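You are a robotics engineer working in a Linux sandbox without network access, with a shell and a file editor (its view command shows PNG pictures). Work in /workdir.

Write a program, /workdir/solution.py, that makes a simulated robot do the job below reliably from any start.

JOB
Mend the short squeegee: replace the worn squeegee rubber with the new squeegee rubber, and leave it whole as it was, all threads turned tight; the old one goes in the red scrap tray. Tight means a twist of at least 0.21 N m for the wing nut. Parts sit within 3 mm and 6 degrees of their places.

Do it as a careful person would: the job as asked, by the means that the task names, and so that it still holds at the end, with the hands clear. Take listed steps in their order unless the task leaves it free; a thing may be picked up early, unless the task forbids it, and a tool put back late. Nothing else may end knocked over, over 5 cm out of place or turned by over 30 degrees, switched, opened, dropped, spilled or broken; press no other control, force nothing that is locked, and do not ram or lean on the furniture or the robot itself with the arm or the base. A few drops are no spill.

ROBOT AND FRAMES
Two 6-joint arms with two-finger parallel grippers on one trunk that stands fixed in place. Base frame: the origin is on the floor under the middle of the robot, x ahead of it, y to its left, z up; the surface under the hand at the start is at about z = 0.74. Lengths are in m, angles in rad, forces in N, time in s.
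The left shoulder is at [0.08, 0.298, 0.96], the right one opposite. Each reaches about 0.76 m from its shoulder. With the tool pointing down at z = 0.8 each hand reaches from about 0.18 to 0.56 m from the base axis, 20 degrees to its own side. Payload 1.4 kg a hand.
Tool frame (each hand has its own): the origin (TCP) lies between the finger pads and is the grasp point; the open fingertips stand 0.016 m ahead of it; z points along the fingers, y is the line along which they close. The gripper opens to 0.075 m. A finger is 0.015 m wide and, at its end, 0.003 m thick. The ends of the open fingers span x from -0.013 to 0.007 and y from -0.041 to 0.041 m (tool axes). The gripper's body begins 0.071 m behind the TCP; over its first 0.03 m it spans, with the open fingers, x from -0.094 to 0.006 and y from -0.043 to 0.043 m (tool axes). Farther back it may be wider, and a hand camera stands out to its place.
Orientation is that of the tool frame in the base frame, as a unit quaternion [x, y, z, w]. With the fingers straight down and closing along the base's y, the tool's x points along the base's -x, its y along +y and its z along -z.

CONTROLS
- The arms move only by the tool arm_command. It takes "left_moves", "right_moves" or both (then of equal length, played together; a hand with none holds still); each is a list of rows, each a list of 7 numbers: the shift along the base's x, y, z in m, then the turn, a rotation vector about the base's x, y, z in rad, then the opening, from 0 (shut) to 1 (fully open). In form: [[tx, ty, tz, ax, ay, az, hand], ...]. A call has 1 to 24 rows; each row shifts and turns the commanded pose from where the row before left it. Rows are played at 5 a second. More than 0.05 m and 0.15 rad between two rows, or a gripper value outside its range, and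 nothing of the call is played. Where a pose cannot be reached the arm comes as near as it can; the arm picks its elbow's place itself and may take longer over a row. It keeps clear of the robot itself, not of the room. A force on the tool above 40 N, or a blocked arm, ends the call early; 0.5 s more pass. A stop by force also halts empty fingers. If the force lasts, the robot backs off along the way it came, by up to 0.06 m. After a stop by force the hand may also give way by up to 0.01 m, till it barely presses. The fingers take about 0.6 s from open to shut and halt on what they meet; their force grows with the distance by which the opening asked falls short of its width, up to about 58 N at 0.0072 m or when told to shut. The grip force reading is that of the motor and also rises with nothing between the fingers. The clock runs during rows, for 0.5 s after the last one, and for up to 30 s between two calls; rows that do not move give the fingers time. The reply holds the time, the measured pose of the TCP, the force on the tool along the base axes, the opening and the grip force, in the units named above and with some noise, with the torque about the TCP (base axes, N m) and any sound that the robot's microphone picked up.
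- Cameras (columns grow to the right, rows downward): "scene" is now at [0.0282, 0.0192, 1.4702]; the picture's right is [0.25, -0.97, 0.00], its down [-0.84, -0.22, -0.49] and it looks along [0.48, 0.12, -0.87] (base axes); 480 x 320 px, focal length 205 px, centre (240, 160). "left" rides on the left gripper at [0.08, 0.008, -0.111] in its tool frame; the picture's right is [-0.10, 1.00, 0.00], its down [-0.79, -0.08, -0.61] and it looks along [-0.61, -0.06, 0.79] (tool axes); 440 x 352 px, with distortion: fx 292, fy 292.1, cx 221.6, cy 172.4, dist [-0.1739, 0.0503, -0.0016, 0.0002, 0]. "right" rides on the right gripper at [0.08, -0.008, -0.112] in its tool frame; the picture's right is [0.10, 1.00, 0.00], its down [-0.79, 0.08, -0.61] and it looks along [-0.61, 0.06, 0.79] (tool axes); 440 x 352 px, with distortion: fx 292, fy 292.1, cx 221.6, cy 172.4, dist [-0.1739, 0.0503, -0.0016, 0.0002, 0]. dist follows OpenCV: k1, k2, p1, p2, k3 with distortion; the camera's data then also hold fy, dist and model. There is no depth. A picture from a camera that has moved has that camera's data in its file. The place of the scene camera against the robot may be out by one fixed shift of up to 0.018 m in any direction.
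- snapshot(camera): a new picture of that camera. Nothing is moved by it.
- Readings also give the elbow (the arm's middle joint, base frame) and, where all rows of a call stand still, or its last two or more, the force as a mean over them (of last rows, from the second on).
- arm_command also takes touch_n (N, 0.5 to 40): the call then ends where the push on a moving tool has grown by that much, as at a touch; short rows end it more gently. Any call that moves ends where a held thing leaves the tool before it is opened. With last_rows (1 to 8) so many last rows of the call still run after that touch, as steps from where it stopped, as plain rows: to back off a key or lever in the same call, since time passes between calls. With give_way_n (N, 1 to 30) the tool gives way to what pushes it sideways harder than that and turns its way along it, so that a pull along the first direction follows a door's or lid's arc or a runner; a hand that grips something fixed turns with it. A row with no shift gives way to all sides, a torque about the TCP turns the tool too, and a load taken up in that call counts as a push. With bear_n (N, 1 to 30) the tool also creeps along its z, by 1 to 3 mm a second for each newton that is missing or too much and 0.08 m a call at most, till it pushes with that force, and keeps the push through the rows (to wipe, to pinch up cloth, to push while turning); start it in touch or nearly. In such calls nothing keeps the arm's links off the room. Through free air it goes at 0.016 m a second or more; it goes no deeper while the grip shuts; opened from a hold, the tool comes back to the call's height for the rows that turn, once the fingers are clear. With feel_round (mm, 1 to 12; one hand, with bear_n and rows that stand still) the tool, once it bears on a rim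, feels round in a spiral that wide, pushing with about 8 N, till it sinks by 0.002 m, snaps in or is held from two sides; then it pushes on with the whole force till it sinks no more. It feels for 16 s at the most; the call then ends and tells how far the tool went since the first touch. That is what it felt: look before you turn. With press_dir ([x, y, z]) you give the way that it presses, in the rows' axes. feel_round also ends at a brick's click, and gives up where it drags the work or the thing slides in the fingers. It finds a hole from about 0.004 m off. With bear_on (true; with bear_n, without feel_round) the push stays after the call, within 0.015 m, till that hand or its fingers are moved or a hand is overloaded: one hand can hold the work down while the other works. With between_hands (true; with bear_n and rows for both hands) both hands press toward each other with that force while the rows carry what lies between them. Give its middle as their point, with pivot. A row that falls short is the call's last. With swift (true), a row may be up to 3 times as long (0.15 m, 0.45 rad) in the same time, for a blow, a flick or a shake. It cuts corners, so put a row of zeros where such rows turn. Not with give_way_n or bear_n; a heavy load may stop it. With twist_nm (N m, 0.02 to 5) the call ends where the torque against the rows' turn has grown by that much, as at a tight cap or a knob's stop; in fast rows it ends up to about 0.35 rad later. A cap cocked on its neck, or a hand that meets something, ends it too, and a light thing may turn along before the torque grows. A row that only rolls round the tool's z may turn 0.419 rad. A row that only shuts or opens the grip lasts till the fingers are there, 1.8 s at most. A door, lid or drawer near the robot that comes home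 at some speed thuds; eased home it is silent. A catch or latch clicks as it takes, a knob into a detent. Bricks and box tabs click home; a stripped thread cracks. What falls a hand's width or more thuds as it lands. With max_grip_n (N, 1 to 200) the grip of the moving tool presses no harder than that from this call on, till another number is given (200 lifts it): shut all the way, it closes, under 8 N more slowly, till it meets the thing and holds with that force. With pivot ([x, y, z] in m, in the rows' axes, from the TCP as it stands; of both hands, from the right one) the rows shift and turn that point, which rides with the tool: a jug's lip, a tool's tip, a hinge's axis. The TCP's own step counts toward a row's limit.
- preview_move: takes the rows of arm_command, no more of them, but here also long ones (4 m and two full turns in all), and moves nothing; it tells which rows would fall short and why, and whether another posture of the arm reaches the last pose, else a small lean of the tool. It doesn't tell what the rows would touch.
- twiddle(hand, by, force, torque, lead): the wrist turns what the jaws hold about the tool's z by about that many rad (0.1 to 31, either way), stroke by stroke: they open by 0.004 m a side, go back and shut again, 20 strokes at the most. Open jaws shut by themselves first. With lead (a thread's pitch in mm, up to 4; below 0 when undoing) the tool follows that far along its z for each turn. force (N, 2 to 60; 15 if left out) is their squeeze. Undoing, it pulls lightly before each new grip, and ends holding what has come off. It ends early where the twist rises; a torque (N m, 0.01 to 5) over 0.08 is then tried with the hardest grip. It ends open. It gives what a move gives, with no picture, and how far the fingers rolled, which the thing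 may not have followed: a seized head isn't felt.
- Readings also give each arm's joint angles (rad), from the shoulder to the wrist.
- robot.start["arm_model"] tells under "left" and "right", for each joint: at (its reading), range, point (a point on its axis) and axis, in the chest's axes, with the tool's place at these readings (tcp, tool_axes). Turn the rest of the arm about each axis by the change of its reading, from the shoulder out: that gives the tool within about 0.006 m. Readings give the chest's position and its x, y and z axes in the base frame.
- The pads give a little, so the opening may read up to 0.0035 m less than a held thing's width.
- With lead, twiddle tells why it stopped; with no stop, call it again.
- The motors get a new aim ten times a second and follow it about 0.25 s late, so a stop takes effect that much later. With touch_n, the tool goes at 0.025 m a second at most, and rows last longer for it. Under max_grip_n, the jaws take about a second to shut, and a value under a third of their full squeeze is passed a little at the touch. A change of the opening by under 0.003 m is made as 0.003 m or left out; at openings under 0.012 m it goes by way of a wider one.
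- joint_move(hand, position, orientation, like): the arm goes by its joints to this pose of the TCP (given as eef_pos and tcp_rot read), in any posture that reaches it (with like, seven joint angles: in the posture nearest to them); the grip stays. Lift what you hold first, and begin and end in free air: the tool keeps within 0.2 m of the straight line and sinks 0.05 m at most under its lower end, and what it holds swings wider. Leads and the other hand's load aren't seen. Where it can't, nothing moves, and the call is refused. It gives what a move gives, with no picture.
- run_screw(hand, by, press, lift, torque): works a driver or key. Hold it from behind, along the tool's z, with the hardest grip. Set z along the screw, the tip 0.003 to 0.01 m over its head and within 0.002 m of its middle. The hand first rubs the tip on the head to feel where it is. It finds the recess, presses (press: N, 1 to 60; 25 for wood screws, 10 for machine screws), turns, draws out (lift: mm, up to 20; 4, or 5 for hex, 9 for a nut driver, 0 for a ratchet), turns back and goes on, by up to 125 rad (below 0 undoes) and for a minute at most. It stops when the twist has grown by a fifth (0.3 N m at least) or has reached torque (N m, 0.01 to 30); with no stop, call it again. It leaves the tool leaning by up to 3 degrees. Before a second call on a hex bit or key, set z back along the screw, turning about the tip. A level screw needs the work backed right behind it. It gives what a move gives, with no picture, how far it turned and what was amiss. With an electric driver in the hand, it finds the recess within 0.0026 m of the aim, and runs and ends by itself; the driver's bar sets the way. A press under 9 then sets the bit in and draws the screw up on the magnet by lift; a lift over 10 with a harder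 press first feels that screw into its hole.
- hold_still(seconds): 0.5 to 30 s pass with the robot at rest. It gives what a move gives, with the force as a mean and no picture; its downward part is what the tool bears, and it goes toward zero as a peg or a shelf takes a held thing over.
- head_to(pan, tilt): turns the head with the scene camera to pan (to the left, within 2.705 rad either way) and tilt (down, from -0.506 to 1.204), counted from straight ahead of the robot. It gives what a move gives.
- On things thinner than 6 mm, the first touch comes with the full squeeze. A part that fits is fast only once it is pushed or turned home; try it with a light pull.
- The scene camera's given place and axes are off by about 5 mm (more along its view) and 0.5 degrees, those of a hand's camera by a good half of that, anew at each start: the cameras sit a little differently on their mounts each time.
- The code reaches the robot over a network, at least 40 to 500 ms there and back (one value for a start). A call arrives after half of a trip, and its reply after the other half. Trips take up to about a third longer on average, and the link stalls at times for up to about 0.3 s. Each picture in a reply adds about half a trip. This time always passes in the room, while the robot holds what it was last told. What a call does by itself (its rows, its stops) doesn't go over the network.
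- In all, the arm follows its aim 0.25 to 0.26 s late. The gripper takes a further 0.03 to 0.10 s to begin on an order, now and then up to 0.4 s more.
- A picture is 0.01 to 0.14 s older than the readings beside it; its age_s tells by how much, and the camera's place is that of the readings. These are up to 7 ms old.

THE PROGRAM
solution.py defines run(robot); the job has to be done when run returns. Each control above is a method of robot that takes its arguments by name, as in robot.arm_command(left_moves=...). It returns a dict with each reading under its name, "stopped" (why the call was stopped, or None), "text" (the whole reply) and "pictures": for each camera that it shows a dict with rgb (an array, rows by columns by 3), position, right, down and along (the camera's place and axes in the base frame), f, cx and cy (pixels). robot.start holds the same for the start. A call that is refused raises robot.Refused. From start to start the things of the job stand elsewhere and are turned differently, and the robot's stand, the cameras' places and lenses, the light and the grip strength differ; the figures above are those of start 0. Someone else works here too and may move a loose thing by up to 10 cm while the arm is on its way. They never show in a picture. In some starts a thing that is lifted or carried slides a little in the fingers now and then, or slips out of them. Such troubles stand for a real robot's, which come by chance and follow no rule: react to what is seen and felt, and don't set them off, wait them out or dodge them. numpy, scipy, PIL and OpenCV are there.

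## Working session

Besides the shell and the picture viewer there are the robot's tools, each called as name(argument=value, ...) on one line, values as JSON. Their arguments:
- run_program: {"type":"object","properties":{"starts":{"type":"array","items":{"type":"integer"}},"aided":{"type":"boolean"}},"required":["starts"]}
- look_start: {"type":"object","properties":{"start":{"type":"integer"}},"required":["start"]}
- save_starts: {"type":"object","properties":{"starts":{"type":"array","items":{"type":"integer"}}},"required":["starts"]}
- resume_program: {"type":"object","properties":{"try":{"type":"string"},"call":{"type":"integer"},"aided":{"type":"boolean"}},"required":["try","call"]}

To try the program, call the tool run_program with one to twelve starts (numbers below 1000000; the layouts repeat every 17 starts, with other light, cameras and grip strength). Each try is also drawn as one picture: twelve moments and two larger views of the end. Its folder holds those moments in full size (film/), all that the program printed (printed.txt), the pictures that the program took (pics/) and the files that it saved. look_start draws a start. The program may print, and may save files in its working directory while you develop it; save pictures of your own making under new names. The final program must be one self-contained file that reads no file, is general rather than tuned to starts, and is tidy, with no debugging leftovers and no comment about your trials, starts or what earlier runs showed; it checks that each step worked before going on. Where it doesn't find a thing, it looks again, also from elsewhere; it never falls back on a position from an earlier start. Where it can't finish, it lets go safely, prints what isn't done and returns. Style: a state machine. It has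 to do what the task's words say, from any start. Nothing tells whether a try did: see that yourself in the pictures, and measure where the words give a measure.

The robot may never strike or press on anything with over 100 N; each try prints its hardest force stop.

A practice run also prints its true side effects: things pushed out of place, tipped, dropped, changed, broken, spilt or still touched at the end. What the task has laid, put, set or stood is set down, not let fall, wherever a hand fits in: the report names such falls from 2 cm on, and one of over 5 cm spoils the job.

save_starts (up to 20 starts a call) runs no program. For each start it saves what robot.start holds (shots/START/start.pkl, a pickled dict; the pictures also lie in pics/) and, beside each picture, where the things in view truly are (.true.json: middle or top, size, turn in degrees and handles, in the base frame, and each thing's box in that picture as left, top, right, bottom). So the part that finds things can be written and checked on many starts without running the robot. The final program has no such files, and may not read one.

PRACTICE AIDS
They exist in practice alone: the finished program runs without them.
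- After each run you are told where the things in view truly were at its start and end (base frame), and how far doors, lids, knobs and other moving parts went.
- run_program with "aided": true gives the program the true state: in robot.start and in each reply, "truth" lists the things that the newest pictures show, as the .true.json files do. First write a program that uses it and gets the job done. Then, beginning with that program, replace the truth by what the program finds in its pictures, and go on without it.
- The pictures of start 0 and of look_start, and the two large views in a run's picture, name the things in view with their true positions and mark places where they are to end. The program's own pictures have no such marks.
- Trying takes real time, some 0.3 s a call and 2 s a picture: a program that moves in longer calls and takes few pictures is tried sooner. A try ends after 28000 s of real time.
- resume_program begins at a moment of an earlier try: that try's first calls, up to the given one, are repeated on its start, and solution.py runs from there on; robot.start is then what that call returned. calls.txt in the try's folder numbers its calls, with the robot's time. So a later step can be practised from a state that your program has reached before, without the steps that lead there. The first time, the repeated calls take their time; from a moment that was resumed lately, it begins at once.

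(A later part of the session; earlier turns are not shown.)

```bash
cd /workdir && cut -c1-230 runs/016_start0/dev.txt | head -190
```

```text
[0] === STATE survey_bench 1 clock 0 pics 0 real 0
[1] head camera: squeegee at [0.41 0.09], fit 0.77
[3] hand camera: squeegee at [ 0.   -0.01], fit 0.67
[7] bar: off by [-8.5 17.6] mm, 0.34 degrees, scale -1.91 %, share 0.77
[34] bar: off by [-0.5 -0.2] mm, -0.01 degrees, scale -0.30 %, share 0.80
[34] new rubber [ 26.1 236.3   7.9] 0.05818487020136002
[37]    look l  [ -6.85  -3.39 101.66] miss [ 6.85  3.39 -1.66  0.19 -1.7  -0.96] F [-5.8  3.3  0.3] w 0.075 [('wing nut', [405, 155, 781], -90, 0), ('wing nut', [405, 65, 781], -90, 0)]
[39]    look l  [ 14.28  -6.3  102.89] miss [ 5.72  6.3  -2.89  0.65 -0.91 -0.69] F [-6.   2.9 -0.4] w 0.075 [('wing nut', [405, 155, 781], -90, 0), ('wing nut', [405, 65, 781], -90, 0)]
[41]    look l  [-88.02   0.47 100.36] miss [ 8.02 -0.47 -0.36 -0.27 -1.94 -0.92] F [ 4.1 -2.7  0.3] w 0.075 [('wing nut', [405, 155, 781], -90, 0), ('wing nut', [405, 65, 781], -90, 0)]
[43]    look l  [  17.01 -102.9   104.83] miss [ 2.99  2.9  -4.83  0.45 -0.91 -1.35] F [-6.6  6.3 -1. ] w 0.075 [('wing nut', [405, 155, 781], -90, 0), ('wing nut', [405, 65, 781], -90, 0)]
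[43] scrap tray [  23.4 -246.8   -5.9] 0.1645940035870446
[43] === STATE unscrew_nut 1 clock 73.4 pics 21 real 73
[46]    look l  [-6.32 42.6  51.2 ] miss [ 6.32  2.4  -4.7   1.56 -0.4  -0.41] F [-1.2 -1.1  2.3] w 0.043 [('wing nut', [405, 155, 781], -90, 0), ('wing nut', [405, 65, 781], -90, 0)]
[50]    look l  [-2.29 48.06 49.9 ] miss [ 2.29 -3.06 -3.4  -1.23 -0.57 -1.49] F [-4.19  2.3   0.56] w 0.043 [('wing nut', [405, 155, 781], -90, 0), ('wing nut', [405, 65, 781], -90, 0)]
[50] nut 1: [-0.03 44.92 23.03] 90 fit 0.42
[53]    look l  [-4.23 48.36 40.72] miss [ 4.2  -3.44 -4.22 -1.77 -0.76 -1.26] F [-0.8  1.3  1.8] w 0.043 [('wing nut', [405, 155, 781], -90, 0), ('wing nut', [405, 65, 781], -90, 0)]
[55] stroke 0 [ 1.9 -0.7 -1.4] [ 0.8 -0.3 -0. ] 1 w 0.0114 F [1.5 0.9 9.5] tw -0.07
[60] stroke 1 [-3.  -1.3  0.4] [ 0.3 -0.3  0.2] 1 w 0.0112 F [ 4.4 -0.9  7.4] tw -0.10
[66] stroke 2 [0.5 0.3 1.9] [ 1.  -0.7  0.5] 2 w 0.0115 F [ 5.  -1.   3.1] tw -0.10
[70] stroke 3 [-1.4  0.2 -1.1] [-1.4  0.2 -1.1] 0 w 0.0112 F [1.8 0.9 4.7] tw -0.08
[75] stroke 4 [-1.3  0.1 -1.4] [ 0.7 -0.1 -0.2] 1 w 0.0112 F [ 1.3 -0.5  3.8] tw -0.08
[79] stroke 5 [-0.7  0.4 -0.4] [-0.7  0.4 -0.4] 0 w 0.0112 F [ 3.3 -0.2  4.9] tw -0.09
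[83] stroke 6 [ 0.4 -0.   0.2] [ 0.4 -0.   0.2] 0 w 0.0112 F [ 4.  -1.9 -0.8] tw -0.09
[88] stroke 7 [-0.2  0.6 -1.4] [ 0.7 -0.4 -0.9] 1 w 0.0112 F [ 1.7 -0.1  4.5] tw -0.09
[92] stroke 8 [ 0.7 -0.9 -0.3] [ 0.7 -0.9 -0.3] 0 w 0.0112 F [ 3.9 -1.6  4. ] tw -0.09
[96] stroke 9 [ 0.2 -1.  -0.3] [ 0.2 -1.  -0.3] 0 w 0.0112 F [-1.2  1.3  3.1] tw -0.09
[100] stroke 10 [ 0.8 -0.2 -0.3] [ 0.8 -0.2 -0.3] 0 w 0.0112 F [ 3.6 -0.5  4.9] tw -0.10
[104] stroke 11 [ 1.3 -1.3  0.9] [ 1.3 -1.3  0.9] 0 w 0.0112 F [ 0.1 -0.8 -1.1] tw -0.07
[108] stroke 12 [ 1.2 -0.6  0.1] [ 1.2 -0.6  0.1] 0 w 0.0112 F [3.6 0.  5.1] tw -0.09
[113] stroke 13 [ 0.3 -0.1 -1.4] [ 0.6 -0.3 -0.8] 1 w 0.0112 F [2.  0.9 6.4] tw -0.08
[117] stroke 14 [-1.1  0.6  0.6] [-1.1  0.6  0.6] 0 w 0.0112 F [ 3.2 -0.1  2.5] tw -0.02
[123]    look l  [-4.14 45.6  49.03] miss [ 4.11 -0.68  1.97  2.04 -0.39  0.35] F [3.4 0.  0.2] w 0.0432 [('wing nut', [405, 154, 787], 51, 0), ('wing nut', [405, 64, 781], -90, 0)]
[127]    look l  [-0.76 43.79 49.08] miss [ 0.73  1.14  1.92  0.73 -0.64  0.8 ] F [ 0.58 -0.37  0.33] w 0.0432 [('wing nut', [405, 154, 787], 51, 0), ('wing nut', [405, 64, 781], -90, 0)]
[127] nut 1: [ 0.14 44.38 29.37] 50 fit 0.41
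[127] === STATE remove_nut 1 clock 228.2 pics 26 real 234
[130]    look l  [-6.11 42.37 71.01] miss [ 6.25  2.02 -1.64  1.7  -0.05  0.08] F [ 3.5 -0.9 -1.9] w 0.0301 [('wing nut', [405, 154, 787], 51, 0), ('wing nut', [405, 64, 781], -90, 0)]
[132]    look l  [-4.1  45.25 57.95] miss [ 4.36 -0.79 -3.58  0.88 -0.36 -0.37] F [-3.5   1.24  1.55] w 0.0301 [('wing nut', [405, 154, 787], 51, 0), ('wing nut', [405, 64, 781], -90, 0)]
[134]    look l  [-0.18 46.19 31.8 ] miss [ 0.27 -1.54  0.56  0.07  0.09 -0.34] F [0.35 0.6  1.18] w 0.0301 [('wing nut', [405, 154, 787], 51, 0), ('wing nut', [405, 64, 781], -90, 0)]
[136]    look l  [ 0.85 45.68 31.77] miss [-0.76 -1.02  0.6  -0.03  0.28 -0.41] F [-2.41  1.65  0.92] w 0.0117 [('wing nut', [405, 155, 787], 52, 0), ('wing nut', [405, 65, 781], -90, 0)]
[142]    look l  [-79.86  61.29  31.97] miss [ 6.18 -2.1  -4.57 -0.18 -1.14 -1.22] F [ 0.1 -0.2  2.6] w 0.0117 [('wing nut', [325, 172, 788], -23, 1), ('wing nut', [405, 65, 781], -90, 0)]
[150]    look l  [-80.3   58.85  16.43] miss [ 5.36  0.12 -1.83  0.74  0.55 -0.05] F [ 4.3 -0.6 -2.6] w 0.0226 [('wing nut', [329, 169, 758], -25, 0), ('wing nut', [405, 65, 781], -90, 0)]
[150] === STATE unscrew_nut -1 clock 260.0 pics 32 real 266
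[154]    look l  [ -6.45 -44.88  51.24] miss [ 6.45 -0.12 -4.74  1.41 -0.73 -0.44] F [0.4 0.5 2.1] w 0.0428 [('wing nut', [329, 169, 758], -25, 0), ('wing nut', [405, 65, 781], -90, 0)]
[158]    look l  [ -2.94 -41.27  50.33] miss [ 2.94 -3.73 -3.83 -1.44 -0.46 -1.54] F [-2.74  2.49 -0.07] w 0.0428 [('wing nut', [329, 169, 758], -25, 0), ('wing nut', [405, 65, 781], -90, 0)]
[158] nut -1: [  0.36 -45.52  22.51] 90 fit 0.44
[161]    look l  [ -3.74 -42.72  42.16] miss [ 4.1  -2.8  -5.66 -1.37 -0.76 -0.3 ] F [0.  0.6 1.9] w 0.0428 [('wing nut', [329, 169, 758], -25, 0), ('wing nut', [405, 65, 781], -90, 0)]
[163] stroke 0 [ 2.1 -1.8  0.5] [ 0.6 -1.4  0.9] 1 w 0.0112 F [-0.1  0.7  1.9] tw -0.12
[168] stroke 1 [-1.9 -0.6  0.2] [-0.5 -0.3 -0.1] 1 w 0.0112 F [ 4.  -2.6  4.8] tw -0.11
[176] stroke 2 [-2.2  0.6 -0.6] [-2.4  1.6 -2.2] 3 w 0.0112 F [ 3.5 -1.7  3.3] tw -0.10
[182] stroke 3 [-3.   1.7 -2.4] [ 1.   0.9 -0.7] 2 w 0.0112 F [ 3.7 -2.8  7.2] tw -0.07
[186] stroke 4 [0.6 0.8 1. ] [0.6 0.8 1. ] 0 w 0.0114 F [ 1.2 -1.   3.5] tw -0.12
[190] stroke 5 [ 0.4 -0.2  0.6] [ 0.4 -0.2  0.6] 0 w 0.0112 F [ 5.7 -2.9  3.2] tw -0.10
[195] stroke 6 [-0.1 -0.3  1.8] [ 0.5 -0.8  0.7] 1 w 0.0112 F [ 4.2 -3.2  3.4] tw -0.09
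[199] stroke 7 [-0.2 -0.6 -1.2] [-0.2 -0.6 -1.2] 0 w 0.0112 F [ 0.6 -0.1  3.2] tw -0.09
[203] stroke 8 [ 0.3 -0.8  0.6] [ 0.3 -0.8  0.6] 0 w 0.0112 F [ 3.9 -1.9  2. ] tw -0.09
[207] stroke 9 [-1.4 -0.5 -1. ] [-1.4 -0.5 -1. ] 0 w 0.0112 F [-0.1  0.5  3.5] tw -0.08
[211] stroke 10 [0.6 0.  0.5] [0.6 0.  0.5] 0 w 0.0112 F [ 5.6 -3.4  4.2] tw -0.08
[215] stroke 11 [-0.4  1.1 -1.1] [-0.4  1.1 -1.1] 0 w 0.0112 F [ 5.1 -2.9  4.9] tw -0.08
[219] stroke 12 [ 0.3 -0.1 -0.1] [ 0.3 -0.1 -0.1] 0 w 0.0112 F [ 3.3 -1.4  1.4] tw -0.03
[224] stroke 13 [ 0.4 -0.1 -1.5] [ 0.7  0.1 -1.1] 1 w 0.0112 F [-1.6  1.6  1.3] tw -0.04
[228] stroke 14 [ 0.4 -0.   0.9] [ 0.4 -0.   0.9] 0 w 0.0112 F [1.8 0.2 4.5] tw -0.07
[233] stroke 15 [1.  0.4 2.1] [ 1.1 -0.1  0.7] 1 w 0.0112 F [ 5.1 -2.2 -0.1] tw -0.07
[239]    look l  [ -3.03 -43.22  48.92] miss [ 3.39 -2.3   2.08  2.06 -0.87  0.  ] F [-1.3  0.4 -0.3] w 0.0432 [('wing nut', [329, 169, 758], -25, 0), ('wing nut', [404, 65, 787], -142, 0)]
[243]    look l  [ -0.05 -45.72  52.66] miss [ 0.41  0.2  -1.66  0.28 -0.54  0.32] F [-2.26  1.92  0.51] w 0.0432 [('wing nut', [329, 169, 758], -25, 0), ('wing nut', [404, 65, 787], -142, 0)]
[243] nut -1: [ -0.67 -45.75  29.36] 39 fit 0.45
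[243] === STATE remove_nut -1 clock 428.2 pics 37 real 471
[246]    look l  [ -7.83 -47.06  70.1 ] miss [ 7.15  1.3  -0.74  1.11 -0.76 -0.1 ] F [ 0.2 -0.1 -3. ] w 0.0301 [('wing nut', [329, 169, 758], -25, 0), ('wing nut', [404, 65, 787], -142, 0)]
[248]    look l  [ -4.26 -44.82  59.75] miss [ 3.56 -0.96 -5.39  0.62 -0.35 -0.05] F [-3.08  1.97  1.26] w 0.0301 [('wing nut', [329, 169, 758], -25, 0), ('wing nut', [404, 65, 787], -142, 0)]
[250]    look l  [ -0.4  -45.65  32.47] miss [-0.29 -0.39 -0.11  0.38  0.03 -1.25] F [-0.35  0.59  0.84] w 0.0301 [('wing nut', [329, 169, 758], -25, 0), ('wing nut', [404, 65, 787], -142, 0)]
[252]    look l  [ -0.24 -45.78  32.41] miss [-0.46 -0.26 -0.05  0.39  0.12 -1.09] F [ 1.36 -0.67  1.5 ] w 0.0117 [('wing nut', [329, 169, 758], -25, 0), ('wing nut', [405, 65, 787], -142, 0)]
[258]    look l  [-80.48 -56.18  33.65] miss [ 5.46 -3.77 -5.6  -0.96 -1.01 -1.56] F [ 0.6 -0.6  1.3] w 0.0117 [('wing nut', [329, 169, 758], -25, 0), ('wing nut', [325, 54, 789], 139, 1)]
[266]    look l  [-80.28 -57.29  17.9 ] miss [ 3.86 -1.78 -2.74  0.48  0.28  0.3 ] F [ 3.7 -3.6 -2.8] w 0.0226 [('wing nut', [329, 169, 758], -25, 0), ('wing nut', [329, 51, 758], 138, 0)]
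[266] === STATE remove_bar -1 clock 459.9 pics 43 real 507
[270]    look l  [-5.02 20.31 50.54] miss [ 5.02 -2.31 -6.54 -1.67 -0.76 -1.44] F [0.1 0.2 2.3] w 0.0376 [('clamp bar', [405, 110, 768], -90, 0), ('squeegee ', [428, 110, 767], -90, 0)]
[272]    look l  [-3.47 19.85 31.82] miss [ 3.1  -1.66 -1.78 -0.76 -0.14 -0.08] F [ 0.28 -0.83  1.65] w 0.0376 [('clamp bar', [405, 110, 768], -90, 0), ('squeegee ', [428, 110, 767], -90, 0)]
[274]    look l  [-1.92 19.06 17.42] miss [ 1.53 -1.4  -0.4  -0.9  -0.38 -0.15] F [-3.56  1.63  2.13] w 0.0376 [('clamp bar', [405, 110, 768], -90, 0), ('squeegee ', [428, 110, 767], -90, 0)]
[276]    look l  [-0.54 18.5  17.5 ] miss [ 0.15 -0.83 -0.48 -0.63 -0.17 -0.01] F [-0.29 -0.22  2.8 ] w 0.0211 [('clamp bar', [404, 109, 768], -90, 0), ('squeegee ', [428, 110, 767], -90, 0)]
[284]    look l  [-136.67   16.75   32.47] miss [ 6.57 -0.65 -4.97 -0.95 -1.12 -0.5 ] F [1.4 0.5 2.3] w 0.0211 [('clamp bar', [269, 108, 783], -90, 1), ('squeegee ', [428, 110, 767], -90, 0)]
[284] the clamp bar has slid in the fingers by 3.3 mm
[292]    look l  [-133.77   20.96   19.15] miss [ 4.21 -0.53 -4.86  0.11  0.4   0.23] F [ 3.4 -2.1 -1. ] w 0.0321 [('clamp bar', [276, 111, 753], -90, 0), ('squeegee ', [428, 110, 767], -90, 0)]
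[292] === STATE scrap_old -1 clock 496.6 pics 49 real 546
[297]    look r  [ -7.2  -20.48  41.33] miss [-4.3   2.48 -5.33  0.33  0.69  0.08] F [ 0.  -1.5  2.7] w 0.0611 [('worn sque', [392, 109, 759], -90, 1), ('squeegee ', [428, 110, 767], -90, 0), ('red scrap', [425, -130, 761], -90, 0
[299]    look r  [-11.38 -17.47  20.5 ] miss [-1.48 -1.49  0.7   0.09  0.51 -0.3 ] F [-1.   -1.65  1.85] w 0.0611 [('worn sque', [392, 109, 759], -90, 1), ('squeegee ', [428, 110, 767], -90, 0), ('red scrap', [425, -130, 761], -90
[301]    look r  [-12.78 -18.88   9.01] miss [-0.14  0.32 -0.52  0.33  0.25 -0.5 ] F [-0.77 -0.28  2.24] w 0.0611 [('worn sque', [392, 109, 759], -90, 1), ('squeegee ', [428, 110, 767], -90, 0), ('red scrap', [425, -130, 761], -90
[303]    look r  [-11.65 -18.32   8.41] miss [-1.28 -0.24  0.07  0.15  0.38 -0.46] F [0.52 1.05 3.02] w 0.0441 [('worn sque', [393, 110, 760], -90, 2), ('squeegee ', [428, 110, 767], -90, 0), ('red scrap', [425, -130, 761], -90, 0
[312]    look r  [  29.14 -266.42   50.08] miss [-5.45  1.51 -0.67  0.32  0.45  0.12] F [ 4.   1.2 -3.2] w 0.0441 [('worn sque', [434, -137, 801], -90, 2), ('red scrap', [425, -130, 761], -90, 0), ('squeegee ', [429, 110, 767], -9
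[316]    look r  [  26.44 -247.34   52.34] miss [-3.    0.53 -2.93 -0.36  0.49 -0.81] F [-5.  -2.6 -0.2] w 0.0441 [('worn sque', [431, -118, 803], -89, 2), ('red scrap', [425, -130, 761], -90, 0), ('squeegee ', [429, 110, 767], -9
[320]    look r  [  23.8  -198.38   53.47] miss [-3.8  -1.62 -4.06 -0.63  0.59 -0.78] F [0.3 0.5 0.5] w 0.0441 [('worn sque', [428, -69, 804], -89, 2), ('red scrap', [425, -130, 761], -90, 0), ('squeegee ', [429, 110, 767], -90, 0
[324]    look r  [  24.14 -301.03   50.5 ] miss [-4.14  1.03 -1.08  0.15  0.45 -0.  ] F [ 0.8  0.7 -1.9] w 0.0441 [('worn sque', [429, -171, 801], -90, 2), ('red scrap', [425, -130, 761], -90, 0), ('squeegee ', [429, 110, 767], -9
[328]    look r  [ -80.15 -201.84   48.03] miss [ 0.15  1.84  1.39  0.09 -0.07 -0.89] F [ 3.   1.3 -0.7] w 0.0441 [('worn sque', [325, -73, 799], -89, 1), ('red scrap', [425, -130, 761], -90, 0), ('squeegee ', [429, 110, 767], -90
[332]    look r  [  34.15 -241.82   53.46] miss [-4.51  0.52 -4.05  0.12  0.83 -0.12] F [-3.4 -1.   0.1] w 0.0441 [('worn sque', [439, -113, 804], -92, 2), ('red scrap', [425, -130, 761], -90, 0), ('squeegee ', [429, 110, 767], -9
[336]    look r  [  34.32 -222.98   52.39] miss [-4.23 -0.22 -2.97 -0.22  0.82 -0.7 ] F [ 2.  -0.2  1.6] w 0.0441 [('worn sque', [439, -94, 803], -91, 2), ('red scrap', [425, -130, 761], -90, 0), ('squeegee ', [429, 110, 767], -90
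[340]    look r  [  20.38 -199.6    52.42] miss [-0.38 -0.4  -3.01 -0.39 -0.03 -0.73] F [ 0.1 -0.4 -1.3] w 0.0441 [('worn sque', [426, -71, 803], -91, 1), ('red scrap', [425, -130, 761], -90, 0), ('squeegee ', [429, 110, 767], -90
[344]    look r  [  24.23 -301.81   49.6 ] miss [-4.23  1.81 -0.19  0.23  0.4   0.11] F [ 5.3  1.6 -2. ] w 0.0441 [('worn sque', [430, -172, 800], -92, 2), ('red scrap', [425, -130, 761], -90, 0), ('squeegee ', [429, 110, 767], -9
[348]    look r  [ -80.15 -202.26   49.52] miss [ 0.15  2.26 -0.1   0.2  -0.45 -0.7 ] F [-2.  -2.6 -1.4] w 0.0441 [('worn sque', [326, -73, 800], -91, 1), ('red scrap', [425, -130, 761], -90, 0), ('squeegee ', [429, 110, 767], -90
[352]    look r  [  37.25 -241.78   52.79] miss [-5.82  1.95 -3.38 -0.05  1.04  0.26] F [-6.  -2.1  0.2] w 0.0441 [('worn sque', [443, -112, 804], -92, 2), ('red scrap', [425, -130, 761], -90, 0), ('squeegee ', [429, 110, 767], -9
[356]    look r  [  37.08 -222.19   53.13] miss [-5.26  0.46 -3.72 -0.39  0.85 -0.55] F [-5.2 -2.6  0.7] w 0.0441 [('worn sque', [442, -93, 804], -91, 2), ('red scrap', [425, -130, 761], -90, 0), ('squeegee ', [429, 110, 767], -90
[360]    look r  [  21.43 -200.21   50.43] miss [-1.43  0.21 -1.02 -0.23  0.02 -0.85] F [-1.9 -2.  -2.4] w 0.0441 [('worn sque', [427, -71, 801], -91, 1), ('red scrap', [425, -130, 761], -90, 0), ('squeegee ', [429, 110, 767], -90
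[364]    look r  [  25.43 -301.86   48.18] miss [-5.43  1.86  1.23  0.05  0.56  0.1 ] F [-0.1 -0.4 -1.9] w 0.0441 [('worn sque', [431, -172, 799], -92, 2), ('red scrap', [425, -130, 761], -90, 0), ('squeegee ', [429, 110, 767], -9
[368]    look r  [ -80.22 -202.27   47.41] miss [ 0.22  2.27  2.01  0.17 -0.36 -0.87] F [ 4.   2.6 -2.4] w 0.0441 [('worn sque', [325, -73, 798], -91, 1), ('red scrap', [425, -130, 761], -90, 0), ('squeegee ', [429, 110, 767], -90
[372]    look r  [  36.96 -241.04   53.6 ] miss [-5.22  1.4  -4.19  0.22  0.97  0.09] F [-5.7 -2.  -0.6] w 0.0441 [('worn sque', [442, -112, 804], -92, 2), ('red scrap', [425, -130, 761], -90, 0), ('squeegee ', [429, 110, 767], -9
[376]    look r  [  35.25 -221.12   52.47] miss [-3.15 -0.42 -3.06 -0.49  0.59 -0.7 ] F [-5.8 -3.   0.2] w 0.0441 [('worn sque', [440, -92, 803], -91, 2), ('red scrap', [425, -130, 761], -90, 0), ('squeegee ', [429, 110, 767], -90
[380]    look r  [  21.   -200.01   50.42] miss [-1.    0.01 -1.01 -0.13 -0.14 -0.71] F [-1.5 -1.4  0.3] w 0.0441 [('worn sque', [426, -71, 801], -91, 1), ('red scrap', [425, -130, 761], -90, 0), ('squeegee ', [429, 110, 767], -90
[384]    look r  [  25.17 -301.07   49.4 ] miss [-5.17  1.07  0.02  0.15  0.4   0.01] F [ 0.9  0.7 -2.1] w 0.0439 [('worn sque', [430, -172, 799], -92, 4), ('red scrap', [425, -130, 761], -90, 0), ('squeegee ', [429, 110, 767], -9
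[388]    look r  [ -81.03 -200.62   46.79] miss [ 1.03  0.62  2.62  0.2  -0.41 -0.99] F [ 3.9  2.5 -2. ] w 0.0439 [('worn sque', [324, -72, 796], -91, 4), ('red scrap', [425, -130, 761], -90, 0), ('squeegee ', [429, 110, 767], -90
[392]    look r  [  35.85 -240.55   35.89] miss [-4.09  1.06 -4.48  0.17  0.5   0.01] F [-0.8 -0.6  1. ] w 0.0439 [('worn sque', [441, -111, 785], -92, 4), ('red scrap', [425, -130, 761], -90, 0), ('squeegee ', [429, 110, 767], -9
[392] the worn rubber has slid in the fingers by 4.9 mm
[398]    look r  [  33.19 -236.28   20.94] miss [-1.18 -0.99  4.6  -0.68 -0.09 -0.47] F [ 1.2 -0.3 -2.8] w 0.055 [('worn sque', [440, -110, 768], -92, 7), ('red scrap', [428, -129, 761], -89, 0), ('squeegee ', [429, 110, 767], -90
[398] put the worn rubber in the scrap tray: the worn rubber does not lie in the scrap tray
[399] === STATE scrap_old -1 clock 647.2 pics 75 real 702
[403]    look r  [  36.48 -234.72   55.31] miss [-1.25 -2.98 -8.82 -0.99 -0.09 -0.99] F [-0.2 -0.5  2. ] w 0.0611 [('worn sque', [440, -110, 768], -92, 7), ('red scrap', [428, -129, 761], -89, 0), ('squeegee ', [429, 110, 767], -9
[405]    look r  [  36.7  -236.35   34.85] miss [-1.25 -1.74 -0.94 -0.55  0.04 -0.52] F [-0.45 -0.05  2.44] w 0.0611 [('worn sque', [440, -110, 768], -92, 7), ('red scrap', [428, -129, 761], -89, 0), ('squeegee ', [429, 110, 767],
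[407]    look r  [  34.98 -237.6    25.97] miss [ 0.34 -2.78 -5.24 -0.22 -0.25  0.06] F [-3.86 -0.47 10.18] w 0.0607 [('worn sque', [441, -110, 768], -92, 7), ('red scrap', [428, -129, 761], -89, 0), ('squeegee ', [429, 110, 767],
[409]    look r  [  42.   -237.55   24.46] miss [-6.66 -2.55 -4.44 -0.2   1.78  0.15] F [-2.01  2.52 19.43] w 0.0609 [('worn sque', [448, -110, 775], -94, 18), ('red scrap', [433, -130, 773], -89, 16), ('squeegee ', [429, 110, 767
[409] the worn rubber is 10 mm from where it was
[413]    look r  [  42.71 -239.2    60.76] miss [-1.01  0.42 -7.71 -0.08  0.26 -0.92] F [0.1 0.3 2.1] w 0.0611 [('worn sque', [443, -110, 768], -92, 7), ('red scrap', [428, -130, 761], -89, 0), ('squeegee ', [429, 110, 767], -90, 
[415]    look r  [  39.45 -234.27   35.52] miss [-1.88 -0.19  0.3  -0.01 -0.1   0.66] F [ 0.21 -0.53  1.74] w 0.0611 [('worn sque', [443, -110, 768], -92, 7), ('red scrap', [428, -130, 761], -89, 0), ('squeegee ', [429, 110, 767],
[417]    look r  [  38.23 -234.78   26.09] miss [-0.65  0.38 -2.46 -0.02 -0.06  0.67] F [-1.68 -0.82  4.39] w 0.0611 [('worn sque', [443, -110, 768], -92, 7), ('red scrap', [428, -130, 761], -89, 0), ('squeegee ', [429, 110, 767],
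[417] the worn rubber is 17 mm from where it was
[421]    look r  [  39.15 -244.79   53.71] miss [-1.55 -1.53 -7.66 -0.32  0.06 -0.08] F [-0.3  0.4  2. ] w 0.0611 [('worn sque', [443, -110, 768], -92, 7), ('red scrap', [428, -130, 761], -89, 0), ('squeegee ', [429, 110, 767], -9
[423]    look r  [  38.64 -245.98   34.76] miss [-0.99 -0.76 -1.75 -0.35  0.14 -0.01] F [-0.65  0.15  2.19] w 0.0611 [('worn sque', [443, -110, 768], -92, 7), ('red scrap', [428, -130, 761], -89, 0), ('squeegee ', [429, 110, 767],
[425]    look r  [  37.55 -244.98   25.65] miss [ 0.24  4.52 -5.68  0.73  0.03  0.21] F [-5.91 -2.71 12.54] w 0.0607 [('worn sque', [443, -110, 768], -92, 7), ('red scrap', [428, -130, 761], -89, 0), ('squeegee ', [429, 110, 767],
[427]    look r  [  38.13 -244.89   25.4 ] miss [-0.34  4.58 -5.52  1.29  0.32  0.24] F [-3.37 -1.86 17.16] w 0.0607 [('worn sque', [443, -110, 768], -92, 7), ('red scrap', [429, -130, 762], -89, 1), ('squeegee ', [429, 110, 767],
[429]    look r  [  44.5  -244.55   23.99] miss [-6.45  4.3  -3.15  1.51  1.44  0.3 ] F [-4.77 -4.   12.16] w 0.0609 [('worn sque', [450, -110, 775], -93, 18), ('red scrap', [434, -129, 773], -89, 16), ('squeegee ', [429, 110, 767
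[429] the worn rubber is 11 mm from where it was
[433]    look r  [  44.36 -236.29   60.88] miss [ 0.06 -2.61 -7.49 -0.89  0.08 -0.64] F [-2.3 -0.7  1.1] w 0.0611 [('worn sque', [445, -110, 768], -91, 7), ('red scrap', [429, -129, 761], -89, 0), ('squeegee ', [429, 110, 767], -9
[433] the worn rubber is 12 mm from where it was
[437]    look r  [  40.49 -242.33   55.19] miss [ 0.31 -3.12 -7.9  -0.69  0.07 -0.09] F [-0.4  0.5  1.8] w 0.0611 [('worn sque', [445, -110, 768], -91, 7), ('red scrap', [429, -129, 761], -89, 0), ('squeegee ', [429, 110, 767], -9
[439]    look r  [  41.16 -247.94   33.55] miss [-0.58 -3.14 -1.47 -0.42 -0.33 -0.  ] F [-0.78  0.54  2.32] w 0.0611 [('worn sque', [445, -110, 768], -91, 7), ('red scrap', [429, -129, 761], -89, 0), ('squeegee ', [429, 110, 767],
[439] the worn rubber is 11 mm from where it was
[443]    look r  [  41.68 -238.42   54.76] miss [-0.66 -1.78 -7.88 -0.67  0.05 -0.55] F [-0.4 -0.3  2.7] w 0.0611 [('worn sque', [445, -110, 768], -91, 7), ('red scrap', [429, -129, 761], -89, 0), ('squeegee ', [429, 110, 767], -9
[445]    look r  [  40.95 -244.91   32.47] miss [-0.13 -1.59 -0.81 -0.55 -0.1   0.06] F [-0.8   0.33  2.28] w 0.0611 [('worn sque', [445, -110, 768], -91, 7), ('red scrap', [429, -129, 761], -89, 0), ('squeegee ', [429, 110, 767],
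[447]    look r  [  42.08 -242.32   19.85] miss [-1.21  2.22  0.29 -0.23 -0.22 -0.18] F [-3.65 -2.38  1.48] w 0.0611 [('worn sque', [445, -110, 768], -91, 7), ('red scrap', [429, -129, 761], -89, 0), ('squeegee ', [429, 110, 767],
[449]    look r  [  41.33 -240.88   19.79] miss [-0.57  1.14  0.35 -0.21 -0.21 -0.17] F [-1.88 -1.78  1.53] w 0.0611 [('worn sque', [445, -110, 768], -91, 7), ('red scrap', [429, -129, 761], -89, 0), ('squeegee ', [429, 110, 767],
[450] put the worn rubber in the scrap tray: the grip missed the worn rubber
[452] === STATE scrap_old -1 clock 716.5 pics 94 real 769
[456]    look r  [  41.1  -238.15   48.1 ] miss [-0.39 -1.5  -1.91  0.06  0.03  0.29] F [ 0.1 -0.8  2.4] w 0.0621 [('worn sque', [446, -110, 768], -90, 7), ('red scrap', [427, -129, 761], -90, 0), ('squeegee ', [429, 110, 767], -9
[458]    look r  [  40.17 -239.     34.06] miss [ 1.24 -1.48 -0.61  0.1   0.1   0.63] F [-1.1  -0.13  1.74] w 0.0621 [('worn sque', [446, -110, 768], -90, 7), ('red scrap', [427, -129, 761], -90, 0), ('squeegee ', [429, 110, 767],
[460]    look r  [  43.08 -240.99   20.38] miss [-1.74  0.57  0.08  0.08  0.15  0.4 ] F [-1.03 -0.42  1.98] w 0.0621 [('worn sque', [446, -110, 768], -90, 7), ('red scrap', [427, -129, 761], -90, 0), ('squeegee ', [429, 110, 767],
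[461] put the worn rubber in the scrap tray: the grip missed the worn rubber
[463] === STATE scrap_old -1 clock 735.5 pics 97 real 787
[467]    look r  [  42.98 -240.67   49.14] miss [-1.58  0.67 -2.97 -0.18  0.45  0.09] F [-2.  -1.6  0.4] w 0.0619 [('worn sque', [446, -110, 768], -90, 7), ('red scrap', [427, -129, 761], -90, 0), ('squeegee ', [429, 110, 767], -9
[469]    look r  [  42.92 -240.36   33.12] miss [-1.11 -0.57 -0.16 -0.24  0.42  0.08] F [-0.07  0.1   2.22] w 0.0619 [('worn sque', [446, -110, 768], -90, 7), ('red scrap', [427, -129, 761], -90, 0), ('squeegee ', [429, 110, 767],
[471]    look r  [  41.64 -240.38   19.06] miss [ 0.12 -0.08  0.9  -0.06  0.02  0.03] F [-2.49 -1.48  1.81] w 0.0619 [('worn sque', [446, -110, 768], -90, 7), ('red scrap', [427, -129, 761], -90, 0), ('squeegee ', [429, 110, 767],
[472] put the worn rubber in the scrap tray: the grip missed the worn rubber
[474] === STATE scrap_old -1 clock 754.3 pics 100 real 803
[478]    look r  [  42.62 -239.77   46.99] miss [-0.9  -0.14 -1.54 -0.1   0.03 -0.03] F [-0.6 -0.4  2.9] w 0.0619 [('worn sque', [445, -110, 768], -90, 7), ('red scrap', [426, -129, 761], -90, 0), ('squeegee ', [429, 110, 767], -9
[480]    look r  [  42.75 -239.67   33.46] miss [-1.92 -0.86 -0.85 -0.14  0.09 -0.02] F [-0.17 -0.39  2.19] w 0.0619 [('worn sque', [445, -110, 768], -90, 7), ('red scrap', [426, -129, 761], -90, 0), ('squeegee ', [429, 110, 767],
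[482]    look r  [  41.25 -239.98   19.51] miss [-0.47 -0.28  0.74 -0.03 -0.12 -0.09] F [-2.26 -1.36  2.01] w 0.0619 [('worn sque', [445, -110, 768], -90, 7), ('red scrap', [426, -129, 761], -90, 0), ('squeegee ', [429, 110, 767],
[483] put the worn rubber in the scrap tray: the grip missed the worn rubber
[485] === STATE scrap_old -1 clock 773.4 pics 103 real 820
[489]    look r  [  41.19 -240.08   48.4 ] miss [-0.42  0.12 -1.77 -0.33  0.51  0.16] F [-1.6 -0.6  2.3] w 0.0619 [('worn sque', [444, -110, 768], -90, 7), ('red scrap', [425, -129, 761], -90, 0), ('squeegee ', [429, 110, 767], -9
[491]    look r  [  40.68 -240.43   34.3 ] miss [-0.57  0.09 -1.37 -0.25  0.37 -0.02] F [-0.07 -0.09  1.88] w 0.0619 [('worn sque', [444, -110, 768], -90, 7), ('red scrap', [425, -129, 761], -90, 0), ('squeegee ', [429, 110, 767],
[493]    look r  [  40.38 -240.46   19.65] miss [-0.31  0.33  0.57  0.04 -0.22  0.06] F [-0.9  -0.71  2.23] w 0.0619 [('worn sque', [444, -110, 768], -90, 7), ('red scrap', [425, -129, 761], -90, 0), ('squeegee ', [429, 110, 767],
[494] put the worn rubber in the scrap tray: the grip missed the worn rubber
[496] not done: put the worn rubber in the scrap tray; fit the new rubber; put the clamp bar back; put the wing nuts back; tighten the wing nuts; check the mended squeegee
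[498] === END given_up clock 795.9 pics 106 real 839 {('scrap_old', -1): 6}
```

```bash
cd /workdir && cut -c1-200 runs/016_start9/dev.txt | head -40
```

```text
[0] === STATE survey_bench 1 clock 0 pics 0 real 0
[1] head camera: squeegee at [0.49 0.07], fit 0.57
[3] hand camera: squeegee at [-0.01  0.01], fit 0.63
[7] bar: off by [ 30.2 -10.6] mm, 0.40 degrees, scale 4.81 %, share 0.80
[34] find the squeegee and the parts: the right hand could not find its bearings
[35] === STATE survey_bench 1 clock 46.2 pics 17 real 44
[36] head camera: squeegee at [ 0.68 -0.03], fit 0.30
[38] hand camera: squeegee at [-0.08 -0.05], fit -0.02
[40] hand camera: squeegee at [-0.08 -0.05], fit -0.02
[42] hand camera: squeegee at [-0.08 -0.05], fit -0.02
[44] hand camera: squeegee at [-0.08 -0.05], fit -0.02
[46] hand camera: squeegee at [-0.08 -0.05], fit -0.02
[48] hand camera: squeegee at [-0.08 -0.05], fit -0.02
[50] hand camera: squeegee at [-0.08 -0.05], fit -0.02
[52] hand camera: squeegee at [-0.08 -0.05], fit -0.02
[52] find the squeegee and the parts: the left hand could not find its bearings
[54] === STATE survey_bench 1 clock 57.6 pics 26 real 56
[55] head camera: squeegee at [ 0.68 -0.03], fit 0.28
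[57] head camera: squeegee at [ 0.68 -0.03], fit 0.27
[59] head camera: squeegee at [ 0.68 -0.04], fit 0.24
[61] head camera: squeegee at [ 0.68 -0.02], fit 0.32
[63] hand camera: squeegee at [-0.08 -0.05], fit -0.02
[65] hand camera: squeegee at [-0.08 -0.05], fit -0.02
[67] hand camera: squeegee at [-0.08 -0.05], fit -0.02
[69] hand camera: squeegee at [-0.08 -0.05], fit -0.02
[71] hand camera: squeegee at [-0.08 -0.05], fit -0.02
[73] hand camera: squeegee at [-0.08 -0.05], fit -0.02
[75] hand camera: squeegee at [-0.08 -0.05], fit -0.02
[77] hand camera: squeegee at [-0.08 -0.05], fit -0.02
[77] find the squeegee and the parts: the left hand could not find its bearings
[79] === STATE survey_bench 1 clock 72.6 pics 38 real 73
[80] head camera: squeegee at [ 0.68 -0.02], fit 0.31
[82] hand camera: squeegee at [-0.08 -0.05], fit -0.02
[84] hand camera: squeegee at [-0.08 -0.05], fit -0.02
[86] hand camera: squeegee at [-0.08 -0.05], fit -0.02
[88] hand camera: squeegee at [-0.08 -0.05], fit -0.02
[90] hand camera: squeegee at [-0.08 -0.05], fit -0.02
[92] hand camera: squeegee at [-0.08 -0.05], fit -0.02
[94] hand camera: squeegee at [-0.08 -0.05], fit -0.02
[96] hand camera: squeegee at [-0.08 -0.05], fit -0.02
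```

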